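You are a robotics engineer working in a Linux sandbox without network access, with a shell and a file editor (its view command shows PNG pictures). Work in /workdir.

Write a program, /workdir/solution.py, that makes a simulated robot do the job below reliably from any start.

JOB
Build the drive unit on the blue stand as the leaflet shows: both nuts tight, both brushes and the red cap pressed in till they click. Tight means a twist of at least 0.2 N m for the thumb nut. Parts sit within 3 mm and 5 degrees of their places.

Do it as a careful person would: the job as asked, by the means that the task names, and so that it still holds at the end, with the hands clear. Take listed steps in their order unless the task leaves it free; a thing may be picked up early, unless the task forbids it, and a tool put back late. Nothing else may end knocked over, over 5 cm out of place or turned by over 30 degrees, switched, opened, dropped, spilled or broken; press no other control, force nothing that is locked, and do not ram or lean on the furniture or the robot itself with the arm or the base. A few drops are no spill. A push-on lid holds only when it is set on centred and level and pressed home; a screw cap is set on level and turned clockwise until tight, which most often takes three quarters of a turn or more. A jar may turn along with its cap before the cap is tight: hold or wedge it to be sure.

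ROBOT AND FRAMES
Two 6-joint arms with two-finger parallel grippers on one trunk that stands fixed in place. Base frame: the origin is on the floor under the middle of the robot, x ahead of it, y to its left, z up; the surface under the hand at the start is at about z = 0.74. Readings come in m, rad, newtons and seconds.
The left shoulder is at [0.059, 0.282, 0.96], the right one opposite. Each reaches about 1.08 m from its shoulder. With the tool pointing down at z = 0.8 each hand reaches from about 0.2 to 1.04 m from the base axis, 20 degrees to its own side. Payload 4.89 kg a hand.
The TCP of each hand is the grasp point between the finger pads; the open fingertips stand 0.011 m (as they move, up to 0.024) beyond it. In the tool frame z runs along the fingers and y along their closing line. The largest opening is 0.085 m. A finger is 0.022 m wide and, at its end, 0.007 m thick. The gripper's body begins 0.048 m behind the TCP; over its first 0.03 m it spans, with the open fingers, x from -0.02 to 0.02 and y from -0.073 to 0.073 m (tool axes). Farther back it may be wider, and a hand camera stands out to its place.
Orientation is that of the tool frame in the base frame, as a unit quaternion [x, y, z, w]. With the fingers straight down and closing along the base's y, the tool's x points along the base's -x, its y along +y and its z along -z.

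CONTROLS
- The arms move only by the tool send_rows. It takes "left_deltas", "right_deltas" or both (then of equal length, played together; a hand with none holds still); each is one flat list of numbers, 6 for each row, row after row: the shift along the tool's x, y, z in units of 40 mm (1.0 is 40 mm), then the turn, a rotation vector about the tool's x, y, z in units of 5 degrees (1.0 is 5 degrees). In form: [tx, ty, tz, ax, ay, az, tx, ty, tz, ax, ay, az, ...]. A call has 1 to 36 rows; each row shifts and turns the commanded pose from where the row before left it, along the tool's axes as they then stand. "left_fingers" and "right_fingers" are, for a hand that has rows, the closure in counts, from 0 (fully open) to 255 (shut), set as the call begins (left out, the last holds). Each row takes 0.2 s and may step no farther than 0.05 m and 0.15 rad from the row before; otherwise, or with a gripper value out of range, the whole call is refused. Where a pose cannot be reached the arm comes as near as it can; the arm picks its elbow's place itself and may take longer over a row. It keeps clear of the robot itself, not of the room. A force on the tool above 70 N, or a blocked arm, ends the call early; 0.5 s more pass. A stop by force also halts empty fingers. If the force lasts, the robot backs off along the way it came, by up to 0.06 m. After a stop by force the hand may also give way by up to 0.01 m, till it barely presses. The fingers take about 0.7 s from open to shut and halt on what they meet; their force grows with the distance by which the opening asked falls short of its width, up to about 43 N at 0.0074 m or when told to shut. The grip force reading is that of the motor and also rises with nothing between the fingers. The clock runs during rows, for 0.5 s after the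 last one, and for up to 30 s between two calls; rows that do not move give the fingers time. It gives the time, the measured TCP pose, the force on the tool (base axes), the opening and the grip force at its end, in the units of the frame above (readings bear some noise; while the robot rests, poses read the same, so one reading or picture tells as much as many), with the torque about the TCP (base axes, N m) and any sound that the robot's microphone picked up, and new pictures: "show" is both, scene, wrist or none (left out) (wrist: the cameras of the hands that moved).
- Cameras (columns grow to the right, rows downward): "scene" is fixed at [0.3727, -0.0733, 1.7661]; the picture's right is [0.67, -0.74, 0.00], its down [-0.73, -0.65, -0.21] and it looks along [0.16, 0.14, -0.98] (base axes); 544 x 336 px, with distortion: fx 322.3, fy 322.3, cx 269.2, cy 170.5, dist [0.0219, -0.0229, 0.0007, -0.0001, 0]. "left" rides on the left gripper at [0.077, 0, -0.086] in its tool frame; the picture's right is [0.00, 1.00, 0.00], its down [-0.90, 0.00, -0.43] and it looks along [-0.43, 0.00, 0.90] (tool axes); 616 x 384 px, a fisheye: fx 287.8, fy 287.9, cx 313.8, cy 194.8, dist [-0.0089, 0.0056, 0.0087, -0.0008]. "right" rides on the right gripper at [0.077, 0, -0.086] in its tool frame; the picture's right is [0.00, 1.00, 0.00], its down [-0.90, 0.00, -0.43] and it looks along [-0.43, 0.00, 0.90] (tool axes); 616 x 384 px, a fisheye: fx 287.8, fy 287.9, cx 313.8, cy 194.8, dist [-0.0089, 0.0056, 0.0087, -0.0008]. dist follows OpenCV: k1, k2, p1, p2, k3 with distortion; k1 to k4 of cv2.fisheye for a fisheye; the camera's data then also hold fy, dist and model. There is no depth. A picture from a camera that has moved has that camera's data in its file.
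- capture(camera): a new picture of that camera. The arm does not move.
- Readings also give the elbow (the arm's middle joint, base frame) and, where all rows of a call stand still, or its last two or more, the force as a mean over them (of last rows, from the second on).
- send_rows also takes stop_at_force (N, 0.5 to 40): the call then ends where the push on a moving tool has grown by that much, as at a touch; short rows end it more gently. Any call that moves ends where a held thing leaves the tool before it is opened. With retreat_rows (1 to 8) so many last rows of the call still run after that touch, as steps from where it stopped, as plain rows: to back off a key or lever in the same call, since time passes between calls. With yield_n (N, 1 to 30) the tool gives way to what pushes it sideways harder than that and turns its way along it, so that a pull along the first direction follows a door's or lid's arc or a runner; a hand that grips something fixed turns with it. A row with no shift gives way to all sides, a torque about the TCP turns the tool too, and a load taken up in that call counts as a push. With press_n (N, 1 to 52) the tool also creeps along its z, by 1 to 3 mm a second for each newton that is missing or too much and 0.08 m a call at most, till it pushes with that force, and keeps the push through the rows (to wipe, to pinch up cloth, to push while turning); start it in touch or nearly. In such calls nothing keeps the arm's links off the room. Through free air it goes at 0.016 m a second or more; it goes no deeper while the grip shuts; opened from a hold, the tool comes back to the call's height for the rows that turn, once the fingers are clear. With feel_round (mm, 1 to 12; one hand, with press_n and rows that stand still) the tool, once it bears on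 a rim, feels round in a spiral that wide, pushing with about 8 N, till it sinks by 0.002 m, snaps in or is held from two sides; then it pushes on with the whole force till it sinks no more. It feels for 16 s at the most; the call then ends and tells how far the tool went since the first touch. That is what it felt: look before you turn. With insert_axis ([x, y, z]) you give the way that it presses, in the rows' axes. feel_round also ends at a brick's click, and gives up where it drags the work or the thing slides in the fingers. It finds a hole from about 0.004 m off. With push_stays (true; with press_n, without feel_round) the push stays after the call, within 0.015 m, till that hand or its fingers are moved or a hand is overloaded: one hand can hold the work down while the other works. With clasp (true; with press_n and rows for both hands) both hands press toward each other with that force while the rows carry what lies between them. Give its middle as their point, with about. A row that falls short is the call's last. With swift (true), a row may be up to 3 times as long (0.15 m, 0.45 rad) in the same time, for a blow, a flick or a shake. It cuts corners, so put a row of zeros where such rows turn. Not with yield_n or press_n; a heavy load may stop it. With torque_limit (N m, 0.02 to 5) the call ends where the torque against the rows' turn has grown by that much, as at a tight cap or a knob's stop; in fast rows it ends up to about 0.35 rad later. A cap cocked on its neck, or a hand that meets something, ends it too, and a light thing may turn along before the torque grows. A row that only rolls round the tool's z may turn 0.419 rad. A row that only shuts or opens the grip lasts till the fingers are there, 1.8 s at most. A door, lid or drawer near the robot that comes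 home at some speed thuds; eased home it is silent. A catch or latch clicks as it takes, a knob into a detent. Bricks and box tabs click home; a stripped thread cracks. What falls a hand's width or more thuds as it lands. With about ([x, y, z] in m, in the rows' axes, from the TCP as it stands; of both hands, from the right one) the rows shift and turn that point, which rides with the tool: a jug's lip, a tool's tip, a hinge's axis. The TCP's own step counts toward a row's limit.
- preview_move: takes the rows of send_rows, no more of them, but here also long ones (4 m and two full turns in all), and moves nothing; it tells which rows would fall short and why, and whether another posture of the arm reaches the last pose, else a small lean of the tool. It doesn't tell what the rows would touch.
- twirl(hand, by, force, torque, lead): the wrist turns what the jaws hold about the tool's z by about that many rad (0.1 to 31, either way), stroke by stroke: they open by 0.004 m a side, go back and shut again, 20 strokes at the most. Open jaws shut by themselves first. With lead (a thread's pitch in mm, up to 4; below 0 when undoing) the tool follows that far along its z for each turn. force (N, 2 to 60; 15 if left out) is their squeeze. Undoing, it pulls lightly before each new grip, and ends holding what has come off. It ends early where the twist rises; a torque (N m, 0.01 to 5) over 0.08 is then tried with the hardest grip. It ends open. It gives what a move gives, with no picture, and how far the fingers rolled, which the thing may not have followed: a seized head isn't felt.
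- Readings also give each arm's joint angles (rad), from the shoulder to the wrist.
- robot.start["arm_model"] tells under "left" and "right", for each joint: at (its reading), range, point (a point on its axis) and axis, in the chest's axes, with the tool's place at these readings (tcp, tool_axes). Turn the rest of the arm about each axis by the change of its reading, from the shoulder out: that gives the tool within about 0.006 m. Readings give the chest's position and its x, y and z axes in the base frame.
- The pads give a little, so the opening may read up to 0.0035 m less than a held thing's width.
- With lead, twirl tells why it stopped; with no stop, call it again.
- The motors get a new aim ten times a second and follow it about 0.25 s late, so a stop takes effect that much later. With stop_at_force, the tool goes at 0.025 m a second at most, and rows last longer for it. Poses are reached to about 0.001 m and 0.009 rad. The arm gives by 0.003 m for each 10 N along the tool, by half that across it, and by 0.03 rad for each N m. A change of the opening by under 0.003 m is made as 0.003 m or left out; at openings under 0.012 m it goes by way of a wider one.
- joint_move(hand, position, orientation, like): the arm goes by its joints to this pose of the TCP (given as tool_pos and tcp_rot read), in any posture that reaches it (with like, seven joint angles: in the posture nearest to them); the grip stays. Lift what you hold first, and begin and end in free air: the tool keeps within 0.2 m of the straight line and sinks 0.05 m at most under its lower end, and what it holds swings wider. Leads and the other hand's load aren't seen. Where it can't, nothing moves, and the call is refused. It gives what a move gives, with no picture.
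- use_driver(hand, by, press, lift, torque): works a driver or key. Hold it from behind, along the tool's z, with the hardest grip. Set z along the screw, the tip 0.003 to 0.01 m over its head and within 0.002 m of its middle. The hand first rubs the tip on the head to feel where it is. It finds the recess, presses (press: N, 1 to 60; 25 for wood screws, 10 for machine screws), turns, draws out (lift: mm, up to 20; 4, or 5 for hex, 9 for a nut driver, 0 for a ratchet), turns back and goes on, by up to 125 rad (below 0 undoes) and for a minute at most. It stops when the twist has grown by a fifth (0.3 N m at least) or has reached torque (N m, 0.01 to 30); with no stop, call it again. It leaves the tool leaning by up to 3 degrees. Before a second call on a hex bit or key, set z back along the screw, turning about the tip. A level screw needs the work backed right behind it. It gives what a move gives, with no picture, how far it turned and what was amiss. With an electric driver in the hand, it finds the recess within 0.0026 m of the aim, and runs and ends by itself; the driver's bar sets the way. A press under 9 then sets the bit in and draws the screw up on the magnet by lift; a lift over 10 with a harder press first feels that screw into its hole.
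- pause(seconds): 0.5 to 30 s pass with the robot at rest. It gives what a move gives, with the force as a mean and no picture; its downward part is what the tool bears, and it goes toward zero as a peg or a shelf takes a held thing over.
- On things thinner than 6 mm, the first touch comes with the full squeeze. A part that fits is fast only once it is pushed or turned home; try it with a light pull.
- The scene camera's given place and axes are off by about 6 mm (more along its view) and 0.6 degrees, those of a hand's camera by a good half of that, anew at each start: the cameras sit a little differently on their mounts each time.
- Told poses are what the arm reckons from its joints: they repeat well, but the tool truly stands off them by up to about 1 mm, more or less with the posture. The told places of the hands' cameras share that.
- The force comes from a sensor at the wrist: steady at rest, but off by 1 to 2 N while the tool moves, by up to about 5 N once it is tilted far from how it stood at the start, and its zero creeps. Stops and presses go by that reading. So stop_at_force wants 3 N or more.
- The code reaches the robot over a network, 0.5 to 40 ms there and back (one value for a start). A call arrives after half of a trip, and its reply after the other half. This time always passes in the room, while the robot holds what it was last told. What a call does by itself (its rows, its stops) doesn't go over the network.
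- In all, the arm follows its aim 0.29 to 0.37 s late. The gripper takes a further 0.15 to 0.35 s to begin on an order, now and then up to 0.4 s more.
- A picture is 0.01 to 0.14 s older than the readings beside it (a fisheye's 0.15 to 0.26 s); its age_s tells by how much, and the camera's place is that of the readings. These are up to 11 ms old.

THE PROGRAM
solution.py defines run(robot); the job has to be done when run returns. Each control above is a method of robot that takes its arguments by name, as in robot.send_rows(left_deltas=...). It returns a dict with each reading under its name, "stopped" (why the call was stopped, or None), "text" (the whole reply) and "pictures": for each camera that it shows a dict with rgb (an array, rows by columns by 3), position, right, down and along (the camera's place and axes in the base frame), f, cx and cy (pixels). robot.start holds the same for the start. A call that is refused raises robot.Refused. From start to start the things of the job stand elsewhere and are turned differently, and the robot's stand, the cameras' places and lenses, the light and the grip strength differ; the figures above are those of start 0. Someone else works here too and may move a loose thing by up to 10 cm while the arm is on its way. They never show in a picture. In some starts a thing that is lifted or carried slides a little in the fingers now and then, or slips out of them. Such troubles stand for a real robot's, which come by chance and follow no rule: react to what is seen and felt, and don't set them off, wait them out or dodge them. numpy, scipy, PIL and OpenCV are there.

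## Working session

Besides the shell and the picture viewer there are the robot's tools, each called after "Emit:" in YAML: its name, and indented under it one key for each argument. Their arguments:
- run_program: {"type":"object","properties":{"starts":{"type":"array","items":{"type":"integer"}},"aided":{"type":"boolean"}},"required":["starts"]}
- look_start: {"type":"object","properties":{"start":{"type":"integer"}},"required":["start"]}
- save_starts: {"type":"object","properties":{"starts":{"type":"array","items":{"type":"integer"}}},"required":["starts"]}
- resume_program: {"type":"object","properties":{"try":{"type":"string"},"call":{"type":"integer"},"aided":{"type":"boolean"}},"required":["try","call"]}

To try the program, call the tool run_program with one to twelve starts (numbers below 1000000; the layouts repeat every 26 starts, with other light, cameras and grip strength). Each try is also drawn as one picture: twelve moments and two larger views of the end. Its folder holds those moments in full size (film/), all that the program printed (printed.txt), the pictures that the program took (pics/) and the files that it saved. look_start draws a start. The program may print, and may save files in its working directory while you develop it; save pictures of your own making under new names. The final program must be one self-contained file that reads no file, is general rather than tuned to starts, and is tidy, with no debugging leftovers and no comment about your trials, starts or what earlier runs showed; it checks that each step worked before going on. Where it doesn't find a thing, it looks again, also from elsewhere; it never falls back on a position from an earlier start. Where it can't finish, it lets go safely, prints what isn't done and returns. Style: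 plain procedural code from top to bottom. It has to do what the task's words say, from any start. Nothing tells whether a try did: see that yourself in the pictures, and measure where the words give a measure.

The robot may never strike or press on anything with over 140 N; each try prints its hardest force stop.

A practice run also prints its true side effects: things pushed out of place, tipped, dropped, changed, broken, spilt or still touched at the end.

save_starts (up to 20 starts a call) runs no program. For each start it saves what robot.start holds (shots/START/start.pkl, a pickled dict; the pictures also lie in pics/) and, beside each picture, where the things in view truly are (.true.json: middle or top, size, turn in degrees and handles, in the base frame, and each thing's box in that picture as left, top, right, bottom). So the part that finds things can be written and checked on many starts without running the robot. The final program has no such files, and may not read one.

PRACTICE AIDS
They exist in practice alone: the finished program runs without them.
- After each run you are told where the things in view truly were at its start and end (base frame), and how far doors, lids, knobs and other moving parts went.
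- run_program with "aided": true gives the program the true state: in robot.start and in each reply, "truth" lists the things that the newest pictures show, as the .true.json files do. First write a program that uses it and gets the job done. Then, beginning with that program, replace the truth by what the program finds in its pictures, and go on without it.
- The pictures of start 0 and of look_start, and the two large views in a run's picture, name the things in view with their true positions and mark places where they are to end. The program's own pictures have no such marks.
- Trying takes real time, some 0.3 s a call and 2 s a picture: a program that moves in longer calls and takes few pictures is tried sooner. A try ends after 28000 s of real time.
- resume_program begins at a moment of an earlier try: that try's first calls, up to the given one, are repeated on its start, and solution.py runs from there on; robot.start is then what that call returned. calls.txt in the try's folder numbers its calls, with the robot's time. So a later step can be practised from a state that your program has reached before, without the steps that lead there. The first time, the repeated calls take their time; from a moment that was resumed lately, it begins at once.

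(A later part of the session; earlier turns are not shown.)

```bash
cd /workdir; wc -l src/*; cat mk.sh build.sh
```

```text
    98 src/10_basics.py
   142 src/20_shapes.py
    70 src/25_parts.py
    83 src/30_camera.py
    50 src/35_colours.py
   131 src/40_fit.py
   245 src/45_find.py
   148 src/60_arms.py
   128 src/65_clear.py
   125 src/70_survey.py
   145 src/75_grasp.py
   136 src/78_seats.py
   230 src/80_pick.py
   272 src/85_fit.py
   126 src/87_fasten.py
    71 src/90_run.py
  2200 total
cd /workdir; sh build.sh; cat core.py harness.py ${1:-body.py} > solution.py; python3 -m py_compile solution.py
cat /workdir/src/[0-9]*.py > /workdir/core.py
```

```bash
cd /workdir; cat src/10_basics.py src/20_shapes.py src/25_parts.py src/30_camera.py src/35_colours.py
```

```text
"""Builds the drive unit on the blue stand, in the order of its leaflet.

Lengths are in millimetres and angles in degrees. A pose is a 4 x 4 matrix in the base frame.
"""
import functools
import itertools

import cv2
import numpy as np
from scipy import ndimage
from scipy.spatial import cKDTree
from scipy.spatial.transform import Rotation

cv2.setNumThreads(1)

BENCH = 740.0
X, Y, Z = np.eye(3)
NO_POINTS = np.zeros((0, 3))


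class Record:
    def __init__(self, **fields):
        self.__dict__.update(fields)


# ---------------------------------------------------------------- poses

def unit(v):
    v = np.asarray(v, float)
    return v / np.maximum(np.linalg.norm(v, axis=-1, keepdims=True), 1e-9)


def norm(v):
    return np.linalg.norm(v, axis=-1)


def angle_between(a, b):
    return float(np.degrees(np.arccos(np.clip(unit(a) @ unit(b), -1, 1))))


def swing_to(a, b):
    """The rotation vector that turns one direction into another."""
    return unit(np.cross(a, b)) * angle_between(a, b)


def shift(v):
    pose = np.eye(4)
    pose[:3, 3] = v
    return pose


def turn(rotation_vector, about=(0, 0, 0)):
    pose = np.eye(4)
    pose[:3, :3] = cv2.Rodrigues(np.radians(np.asarray(rotation_vector, float)))[0]
    pose[:3, 3] = about - pose[:3, :3] @ about
    return pose


def turn_of(pose):
    return np.degrees(cv2.Rodrigues(np.ascontiguousarray(pose[:3, :3]))[0].ravel())


def inverse(pose):
    back = np.eye(4)
    back[:3, :3] = pose[:3, :3].T
    back[:3, 3] = -pose[:3, :3].T @ pose[:3, 3]
    return back


def apply(pose, points):
    return np.asarray(points) @ pose[:3, :3].T + pose[:3, 3]


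def frame(origin, z, y=None):
    """The pose at origin with the given z axis, and a y axis as near to y as can be."""
    z = unit(z)
    if y is None:
        y = Y if abs(z[1]) < 0.9 else X
    x = unit(np.cross(y, z))
    pose = shift(origin)
    pose[:3, :3] = np.column_stack([x, np.cross(z, x), z])
    return pose


def heading(degrees):
    return np.array([np.cos(np.radians(degrees)), np.sin(np.radians(degrees)), 0.0])


def between(a, b, share):
    pose = a @ turn(share * turn_of(inverse(a) @ b))
    pose[:3, 3] = a[:3, 3] + share * (b[:3, 3] - a[:3, 3])
    return pose


def thinned(count, most):
    return np.linspace(0, count - 1, min(count, most)).astype(int)


# ---------------------------------------------------------------- shapes

AIR, GREEN, WOOD, BLUE, GOLD, COPPER, RED, DARK, PALE, IRON = range(10)
VOXEL = 0.6


def circle(diameter, x=0, y=0, corners=40, start=0):
    angles = np.radians(start + np.arange(corners) * 360 / corners)
    return np.column_stack([np.cos(angles), np.sin(angles)]) * diameter / 2 + (x, y)


def hull(*outlines):
    return cv2.convexHull(np.vstack(outlines).astype(np.float32))[:, 0].astype(float)


def box(length, width, x=0, y=0, radius=0, angle=0):
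    corners = np.array([(1, 1), (-1, 1), (-1, -1), (1, -1)]) * (length / 2 - radius, width / 2 - radius) + (x, y)
    if radius:
        corners = hull(*[circle(2 * radius, *corner, corners=20) for corner in corners])
    return corners @ turn(angle * Z)[:2, :2].T


def prism(outline, low, high, colour, taper=1.0, axes=(0, 1, 2)):
    """A convex outline drawn out along the last of the axes. With the colour AIR it cuts a hole."""
    sides = np.roll(outline, -1, 0) - outline
    return Record(outline=outline, middle=outline.mean(0), sides=sides, normals=unit(sides[:, ::-1] * (1, -1)),
                  low=low, high=high, colour=colour, taper=taper, axes=axes)


def rod(diameter, low, high, colour, x=0, y=0, top=None, axes=(0, 1, 2)):
    return prism(circle(diameter, x, y), low, high, colour, (top or diameter) / diameter, axes)


def prism_scale(solid, height):
    return 1 + (solid.taper - 1) * (height - solid.low) / (solid.high - solid.low)


def paint(solids, coordinates):
    """The colour at the given x, y and z coordinates, which broadcast against each other."""
    colours = np.zeros(np.broadcast(*coordinates).shape, np.uint8)
    for solid in solids:
        u, v, w = (coordinates[axis] for axis in solid.axes)
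        planes = solid.normals / np.sum(solid.normals * (solid.outline - solid.middle), 1, keepdims=True)
        gauge = np.max(np.multiply.outer(u - solid.middle[0], planes[:, 0])
                       + np.multiply.outer(v - solid.middle[1], planes[:, 1]), -1)
        colours[gauge <= np.where((w >= solid.low) & (w <= solid.high), prism_scale(solid, w), -1)] = solid.colour
    return colours


def prism_points(solid, flat, height):
    height = np.broadcast_to(height, len(flat)).astype(float)
    flat = solid.middle + (flat - solid.middle) * prism_scale(solid, height)[:, None]
    return np.column_stack([flat, height])[:, np.argsort(solid.axes)]


def prism_normals(solid):
    slope = np.sum(solid.normals * (solid.outline - solid.middle), 1) * (1 - solid.taper) / (solid.high - solid.low)
    return unit(np.column_stack([solid.normals, slope]))[:, np.argsort(solid.axes)]


def rim_edges(solids, solid, spacing):
    """Edge samples round both ends of a prism: place, tangent, two face normals, way out, sharpness."""
    ends = np.cumsum(norm(solid.sides))
    count = max(12, int(ends[-1] / spacing))
    along = (np.arange(count) + 0.37) * ends[-1] / count
    side = np.searchsorted(ends, along)
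    flat = solid.outline[side] + solid.sides[side] * (1 - (ends[side] - along) / norm(solid.sides)[side])[:, None]
    order = np.argsort(solid.axes)
    tangent = np.column_stack([unit(solid.sides)[side], np.zeros(count)])[:, order]
    wall = prism_normals(solid)[side]
    for height, sign in ((solid.low, -1), (solid.high, 1)):
        points = prism_points(solid, flat, height)
        cap = np.tile(sign * Z[order], (count, 1))
        level = np.cross(tangent, Z[order])
        ways = np.array([np.cos(a) * level + np.sin(a) * cap for a in np.radians(np.arange(12) * 30 + 15)])
        around = paint(solids, np.moveaxis(points + 0.12 * ways, -1, 0))
        filled = np.sum(around > 0, 0)
        two_colours = around.max(0) != np.where(around > 0, around, 99).min(0)
        keep = (filled > 0) & (filled < 12) & ((filled < 6) | (filled > 8) | two_colours)
        out = unit(np.sum(ways * (around == 0)[..., None], 0))
        flip = -1 if solid.colour == AIR else 1
        yield np.column_stack([points, tangent, flip * wall, cap, out, np.ones(count)])[keep]


def side_edges(solids, solid, spacing):
    """Edge samples along a prism's side. Those that aren't sharp count only where they form the outline."""
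    count = max(1, round((solid.high - solid.low) / spacing))
    heights = solid.low + (np.arange(count) + 0.5) * (solid.high - solid.low) / count
    flat = np.tile(solid.outline, (count, 1))
    heights = np.repeat(heights, len(solid.outline))
    points = prism_points(solid, flat, heights)
    tangent = unit(prism_points(solid, flat, heights + 1) - points)
    normals = prism_normals(solid) * (-1 if solid.colour == AIR else 1)
    first, second = np.tile(normals, (count, 1)), np.tile(np.roll(normals, 1, 0), (count, 1))
    out = unit(first + second)
    keep = (paint(solids, (points + 0.2 * out).T) == AIR) & (paint(solids, (points - 0.2 * out).T) != AIR)
    return np.column_stack([points, tangent, first, second, out, np.sum(first * second, 1) < 0.8])[keep]


def make_shape(solids, spacing=2.0):
    """Voxels to tell what hides what, edge samples to fit to pictures, and coloured surface points."""
    corners = np.vstack([prism_points(solid, solid.outline, height)
                         for solid in solids if solid.colour != AIR for height in (solid.low, solid.high)])
    low, high = corners.min(0), corners.max(0)
    origin = low - 1.5 * VOXEL
    grid = paint(solids, np.ix_(*[np.arange(a, b + 2 * VOXEL, VOXEL) for a, b in zip(origin, high)]))
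    cells = np.argwhere((grid > 0) & ~ndimage.binary_erosion(grid > 0))
    cells = np.random.default_rng(0).permutation(cells)
    _, first = np.unique((cells * VOXEL // spacing) @ (1, 1e3, 1e6), return_index=True)
    cells = cells[np.sort(first)]
    edges = np.vstack([block for solid in solids
                       for block in (*rim_edges(solids, solid, spacing), side_edges(solids, solid, spacing))])
    edges = edges[edges[:, 2] > min(low[2] + 0.1, -0.1)]
    steps = np.array(list(itertools.product(range(-2, 3), repeat=3)))
    normals = unit((np.pad(grid, 2)[tuple((cells + 2 + steps[:, None]).T)] == AIR) @ steps)
    middle = (low + high) / 2
    core = ndimage.binary_erosion(ndimage.binary_fill_holes(grid > 0, np.ones((3, 3, 1))), iterations=2)
    return Record(grid=grid, core=core, spacing=spacing, origin=origin, low=low, high=high, middle=middle, radius=norm(corners - middle).max(),
                  corners=corners, skin=origin + cells * VOXEL, normals=normals, colours=grid[tuple(cells.T)],
                  points=edges[:, 0:3], tangents=edges[:, 3:6], faces=(edges[:, 6:9], edges[:, 9:12]),
                  outward=edges[:, 12:15], sharp=edges[:, 15] > 0)


def colour_at(shape, points):
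    cells = ((points - shape.origin) / VOXEL + 0.5).astype(np.int32)
    return shape.grid.ravel()[np.ravel_multi_index(np.moveaxis(cells, -1, 0), shape.grid.shape, mode="clip")]


def hidden_by(shape, points, eye, first=1.0):
    """Which points the shape hides from the eye, all given in the shape's own frame."""
    ways = unit(eye - points)
    safe = np.where(np.abs(ways) < 1e-6, 1e-6, ways)
    a, b = (shape.low - points) / safe, (shape.high - points) / safe
    enter, leave = np.maximum(np.minimum(a, b).max(1), first), np.maximum(a, b).min(1)
    hidden = leave > enter
    if hidden.any():
        enter, leave = enter[hidden, None], leave[hidden, None]
        steps = enter + (leave - enter) * np.linspace(0, 1, int(np.clip((leave - enter).max() / 2, 6, 32))) ** 1.5
        hidden[hidden] = colour_at(shape, points[hidden, None] + ways[hidden, None] * steps[..., None]).any(1)
    return hidden


# ---------------------------------------------------------------- the kit

ROD = 39.0
SIDEWAYS = (1, 2, 0)
BOTH = (-1, 1)


def flange(tip):
    return hull(circle(56, corners=60), circle(tip, 0, ROD), circle(tip, 0, -ROD))


def kit_solids(v):
    """Every part with its z along the motor's axis, from its lowest face up; a brush from its tip back.

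    The ends of the rods and of the shaft count from their tops and have no edges where they are cut off.
    """
    return {
        "stand": [prism(box(116, 110), 0, 5.6, BLUE), prism(box(44, 100, radius=8), 5.6, 39.5, BLUE),
                  *[rod(13.2, 5.6, 6.3, PALE, 46.1 * a, 42.1 * b) for a in BOTH for b in BOTH],
                  *[rod(4, 39.5, 46, PALE, 0, 24.5 * a) for a in BOTH], rod(11.5, 8, 39.5, AIR)],
        "shield": [prism(flange(20), 0, 8, PALE), rod(38, 8, 14, PALE), rod(31.5, 8, 14, AIR), rod(15, 0, 8, AIR),
                   *[rod(5.4, 0, 8, AIR, 0, 24.5 * a) for a in BOTH],
                   *[rod(5.7, 8, 126, PALE, 0, ROD * a) for a in BOTH]],
        "field": [*[prism(box(6, 9, 24.7, angle=a + b), low, low + 8, COPPER)
                    for low in (0, 38) for a in (0, 180) for b in (-36, -18, 0, 18, 36)],
                  prism(flange(16), 8, 38, IRON), rod(42.8, 8, 38, AIR), *[rod(7, 8, 38, AIR, 0, ROD * a) for a in BOTH]],
        "armature": [rod(8.8, 0.5, 128.5, PALE), rod(9.6, 128.5, 202.4, PALE), rod(9.6, 202.4, 204, PALE, top=7),
                     rod(15, 49.5, 55.5, PALE), rod(24, 55.5, 58.5, COPPER, top=33), rod(33, 58.5, 68, COPPER),
                     rod(39.3, 68, 98, IRON), rod(33, 98, 105, COPPER),
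                     rod(33, 105, 108, COPPER, top=24), rod(23.6, 108, 128.5, COPPER)],
        "bracket": [*[prism(box(14, 17, 21 * a), 0, 18, DARK) for a in BOTH],
                    *[rod(14, low, low + 1, GOLD, 0, 9, axes=SIDEWAYS) for low in (-29, 28)],
                    rod(9, -29, 29, AIR, 0, 9, axes=SIDEWAYS),
                    prism(flange(20), 18, 25.2, PALE), rod(38.3, 25.2, 31.6, PALE),
                    rod(31.5, 25.2, 31.6, AIR), rod(15, 18, 25.2, AIR),
                    *[rod(7.4, 18, 25.2, AIR, 0, ROD * a) for a in BOTH]],
        "bearing": [rod(30, 0, 9, PALE), rod(24.6, 0, 9, RED), rod(16.4, 0, 9, PALE), rod(11, 0, 9, AIR)],
        "short sleeve": [rod(12.7, 0, 27, DARK), rod(7, 0, 27, AIR)],
        "long sleeve": [rod(12.9, 0, 35, PALE), rod(7, 0, 35, AIR)],
        "washer": [rod(18, 0, 2.4, PALE), rod(7.3, 0, 2.4, AIR)],
        "nut": [rod(15, 0, 6.2, GOLD), rod(25, 6.2, 14, GOLD), rod(25, 14, 15, GOLD, top=23.8), rod(6.5, 0, 15, AIR)],
        "brush": [prism(box(4.8, 4.8), 0, 7, IRON), rod(7.5, 7, 18.6, GOLD),
                  prism(circle(14.8, corners=8, start=22.5), 18.6, 35.4, DARK)],
        "collar": [rod(17.8, 0, 14.8, GOLD), rod(10.4, 0, 14.8, AIR)],
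        "fan": [rod(56, 0, 1.5, GOLD), rod(20, 1.5, 12, GOLD),
                *[prism(box(18.4, 1.5, 18.8, angle=a), 1.5, 12, GOLD) for a in range(0, 360, 30)], rod(10.2, 0, 12, AIR)],
        "pulley": [rod(40, 0, 3.5, PALE), rod(40, 3.5, 9, PALE, top=28), rod(28, 9, 14.5, PALE, top=40),
                   rod(40, 14.5, 18, PALE), rod(10.4, 0, 18, AIR)],
        "cap": [rod(17, 0, 11.1, RED), rod(17, 11.1, 14.5, RED, top=11.2), rod(10.4, 0, 10, AIR)],
        "rod's end": [rod(6, -16, -1, PALE), rod(6, -1, 0, PALE, top=4.2)],
        "shaft's end": [rod(9.9, -20, -1.6, PALE), rod(9.9, -1.6, 0, PALE, top=7)],
        "post": [prism(box(100, 80), 0, 9, WOOD), prism(box(40, 40, radius=4), 9, 61, WOOD),
                 rod(11.5, 20, 61, AIR)],
        "cradle": [prism(box(110, 80), 0, 9, WOOD),
                   *[prism(box(8, 32, 24 * a), 9, 29, WOOD) for a in BOTH]],
        "board": [prism(box(116, 210), 0, 9, WOOD)],
    }


FIXTURES = ("board", "post", "cradle")
KIT = ["shield", "short sleeve", "short sleeve", "bearing", "field", "long sleeve", "long sleeve", "armature", "bracket",
       "washer", "washer", "bearing", "nut", "nut", "brush", "brush", "collar", "fan", "pulley", "cap"]
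SHAPES = {}


def build_shapes():
    for name, solids in kit_solids(lambda k, d: d).items():
        SHAPES[name] = make_shape(solids, 4.0 if name in FIXTURES + ("stand",) else 2.0 if name in KIT else 1.0)


# ---------------------------------------------------------------- pictures

NOMINAL_MOUNT = np.array([[0, -0.9028, -0.4301, 76.9], [1, 0, 0, 0], [0, -0.4301, 0.9028, -85.8], [0, 0, 0, 1]])


def tip_reach(opening):
    """How far the fingertips stand beyond the TCP."""
    return np.sqrt(57.15 ** 2 - (opening / 2 - 6) ** 2) - 33


def hand_boxes(opening):
    """The hand as boxes in the tool frame: lowest corners and highest corners."""
    half, tip = opening / 2, tip_reach(opening)
    finger = [(-11, half, tip - 38, 11, half + 7, tip), (-8, half, tip - 38, 8, half + 13, tip - 6),
              (-15, half, tip - 60, 15, half + 31, tip - 38), (-20, 0.5 * half, -62, 20, 50 + 0.56 * half, tip - 58)]
    mirrored = [(a, -e, c, d, -b, f) for a, b, c, d, e, f in finger]
    body = [(-20, -60 - 0.32 * half, -100, 20, 60 + 0.32 * half, -56), (-16, -30, -100, 16, 30, -48),
            (-38, -38, -200, 38, 38, -99), (-56, -17, -121, -20, 17, -82), (38, -15, -126, 100, 15, -82)]
    boxes = np.array(finger + mirrored + body, float)
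    return boxes[:, :3], boxes[:, 3:]


def project(view, points):
    local = (points - view.pose[:3, 3]) @ view.pose[:3, :3]
    aside = np.maximum(np.hypot(local[..., 0], local[..., 1]), 1e-9)
    angle = np.arctan2(aside, local[..., 2])
    square = np.minimum(angle, 1.4) ** 2
    k = view.distortion
    radius = angle * (1 + square * (k[0] + square * (k[1] + square * (k[2] + square * k[3]))))
    return local[..., :2] * (radius / aside)[..., None] * view.focal + view.centre


def sight_lines(view, pixels):
    flat = (np.asarray(pixels, float) - view.centre) / view.focal
    radius = np.maximum(norm(flat), 1e-9)
    angle, k = radius, view.distortion
    for _ in range(4):
        square = angle ** 2
        angle = radius / (1 + square * (k[0] + square * (k[1] + square * (k[2] + square * k[3]))))
    local = np.concatenate([flat * (np.sin(angle) / radius)[..., None], np.cos(angle)[..., None]], -1)
    return local @ view.pose[:3, :3].T


def free_pixels(view, boxes):
    """The part of a picture that shows neither the lens's dark rim nor the given boxes of the hand."""
    free = np.zeros(view.image.shape[:2], np.uint8)
    cv2.circle(free, tuple(int(c) for c in view.centre), int(1.07 * view.focal[0]), 1, -1)
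    free[:3], free[-3:], free[:, :3], free[:, -3:] = 0, 0, 0, 0
    for low, high in boxes:
        pixels = project(view, apply(view.tool, list(itertools.product(*zip(low, high)))))
        cv2.fillConvexPoly(free, cv2.convexHull(np.round(pixels).astype(np.int32)), 0)
    return free


def make_view(picture, hand):
    """A hand camera's picture with its pose. The camera's axes are told more finely than the tool's."""
    tool = shift(hand.pose[:3, 3])
    told = np.column_stack([picture["right"], picture["down"], picture["along"]])
    tool[:3, :3] = Rotation.from_matrix(told @ NOMINAL_MOUNT[:3, :3].T).as_matrix()
    fingers = np.stack(hand_boxes(hand.opening), 1)[:-3] + [[-0.7], [0.7]]
    view = Record(tool=tool, pose=tool @ hand.mount, tint=hand.tint, fingers=fingers if hand.held else None,
                  focal=np.array([picture["f"], picture["fy"]]), centre=np.array([picture["cx"], picture["cy"]]),
                  distortion=np.array(picture["dist"], float), colours=None,
                  image=cv2.GaussianBlur(np.asarray(picture["rgb"], np.float32), (0, 0), 0.7))
    view.free = free_pixels(view, () if hand.held else fingers)
    return view


def look_up(layers, pixels, layer=None):
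    columns = np.clip((pixels[..., 0] + 0.5).astype(np.int32), 0, layers.shape[-1] - 1)
    rows = np.clip((pixels[..., 1] + 0.5).astype(np.int32), 0, layers.shape[-2] - 1)
    return layers[rows, columns] if layer is None else layers[layer, rows, columns]


def behind_fingers(view, points):
    """A held part can show in front of the fingers, so here each line of sight is followed."""
    back = inverse(view.tool)
    eye = apply(back, view.pose[:3, 3])
    shares = (view.fingers - eye)[..., None] / (apply(back, points) - eye + 1e-9).T
    enter, leave = shares.min(1).max(1), shares.max(1).min(1)
    return np.any(enter < np.minimum(leave, 1), 0)


# ---------------------------------------------------------------- colours

# Relative to the bench: the two ends of each colour's range of tints, its spread, its range of brightness.
PALETTE = {
    GREEN: ((-0.015, -0.015), (0.003, 0.004), 0.022, (-0.7, 0.4)),
    WOOD: ((0.26, -0.14), (0.38, -0.38), 0.04, (-1.3, 0.1)),
    BLUE: ((-0.08, 0.27), (-0.6, 0.62), 0.06, (-1.6, 0.6)),
    GOLD: ((0.12, -0.24), (0.4, -1.5), 0.08, (-1.6, 0.9)),
    COPPER: ((0.5, -0.34), (0.85, -1.0), 0.08, (-1.6, 0.9)),
    RED: ((0.42, 0.03), (1.2, -0.2), 0.08, (-1.2, 0.9)),
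    DARK: ((0.02, 0.03), (0.09, 0.07), 0.05, (-4.0, -0.8)),
    PALE: ((0.06, 0.045), (0.14, 0.04), 0.035, (-0.45, 0.9)),
}


def tones(image):
    """Logarithms of red over green, blue over green, and brightness."""
    red, green, blue = (np.log(image[..., channel] + 8) for channel in range(3))
    return red - green, blue - green, np.maximum(np.maximum(red, green), blue)


def bench_tint(views):
    """The bench's pale green as one camera shows it; all other colours are judged against it."""
    samples = np.column_stack(tones(np.vstack([view.image[20:220:4, 150:-150:4].reshape(-1, 3) for view in views])))
    samples = samples[(samples[:, 2] > 4.4) & (samples[:, 2] < 5.55), :2]
    tint = np.array([-0.08, -0.06])
    for width in (0.15, 0.1, 0.06, 0.03, 0.03, 0.02, 0.02):
        weights = np.exp(-0.5 * np.sum(((samples - tint) / width) ** 2, 1))
        tint = (weights @ samples + tint) / (weights.sum() + 1)
    return tint


def colour_layers(view):
    """For each colour of the palette, how likely each pixel is to have it, from 0 to 255."""
    if view.colours is None:
        red, blue, light = tones(view.image)
        red, blue = red - np.float32(view.tint[0]), blue - np.float32(view.tint[1])
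        bench = light[(np.hypot(red, blue) < 0.025) & (light > 4.3) & (view.free > 0)]
        light = light - np.float32(np.percentile(np.r_[bench, np.full(1500, 5.15)], 65))
        layers = np.full((IRON + 1, *light.shape), 1e-4, np.float32)
        for colour, ((r0, b0), (r1, b1), spread, (dim, bright)) in PALETTE.items():
            share = np.clip(((red - r0) * (r1 - r0) + (blue - b0) * (b1 - b0)) / ((r1 - r0) ** 2 + (b1 - b0) ** 2), 0, 1)
            off = ((red - r0 - share * (r1 - r0)) ** 2 + (blue - b0 - share * (b1 - b0)) ** 2) / spread ** 2
            off = 1 + (off + ((light - np.clip(light, dim, bright)) / 0.14) ** 2) / 6
            layers[colour] = 0.05 / spread / np.square(off * off)
        view.colours = (255 * layers / layers.sum(0)).astype(np.uint8)
        view.colours[IRON] = view.colours[DARK] + view.colours[PALE]
    return view.colours
```

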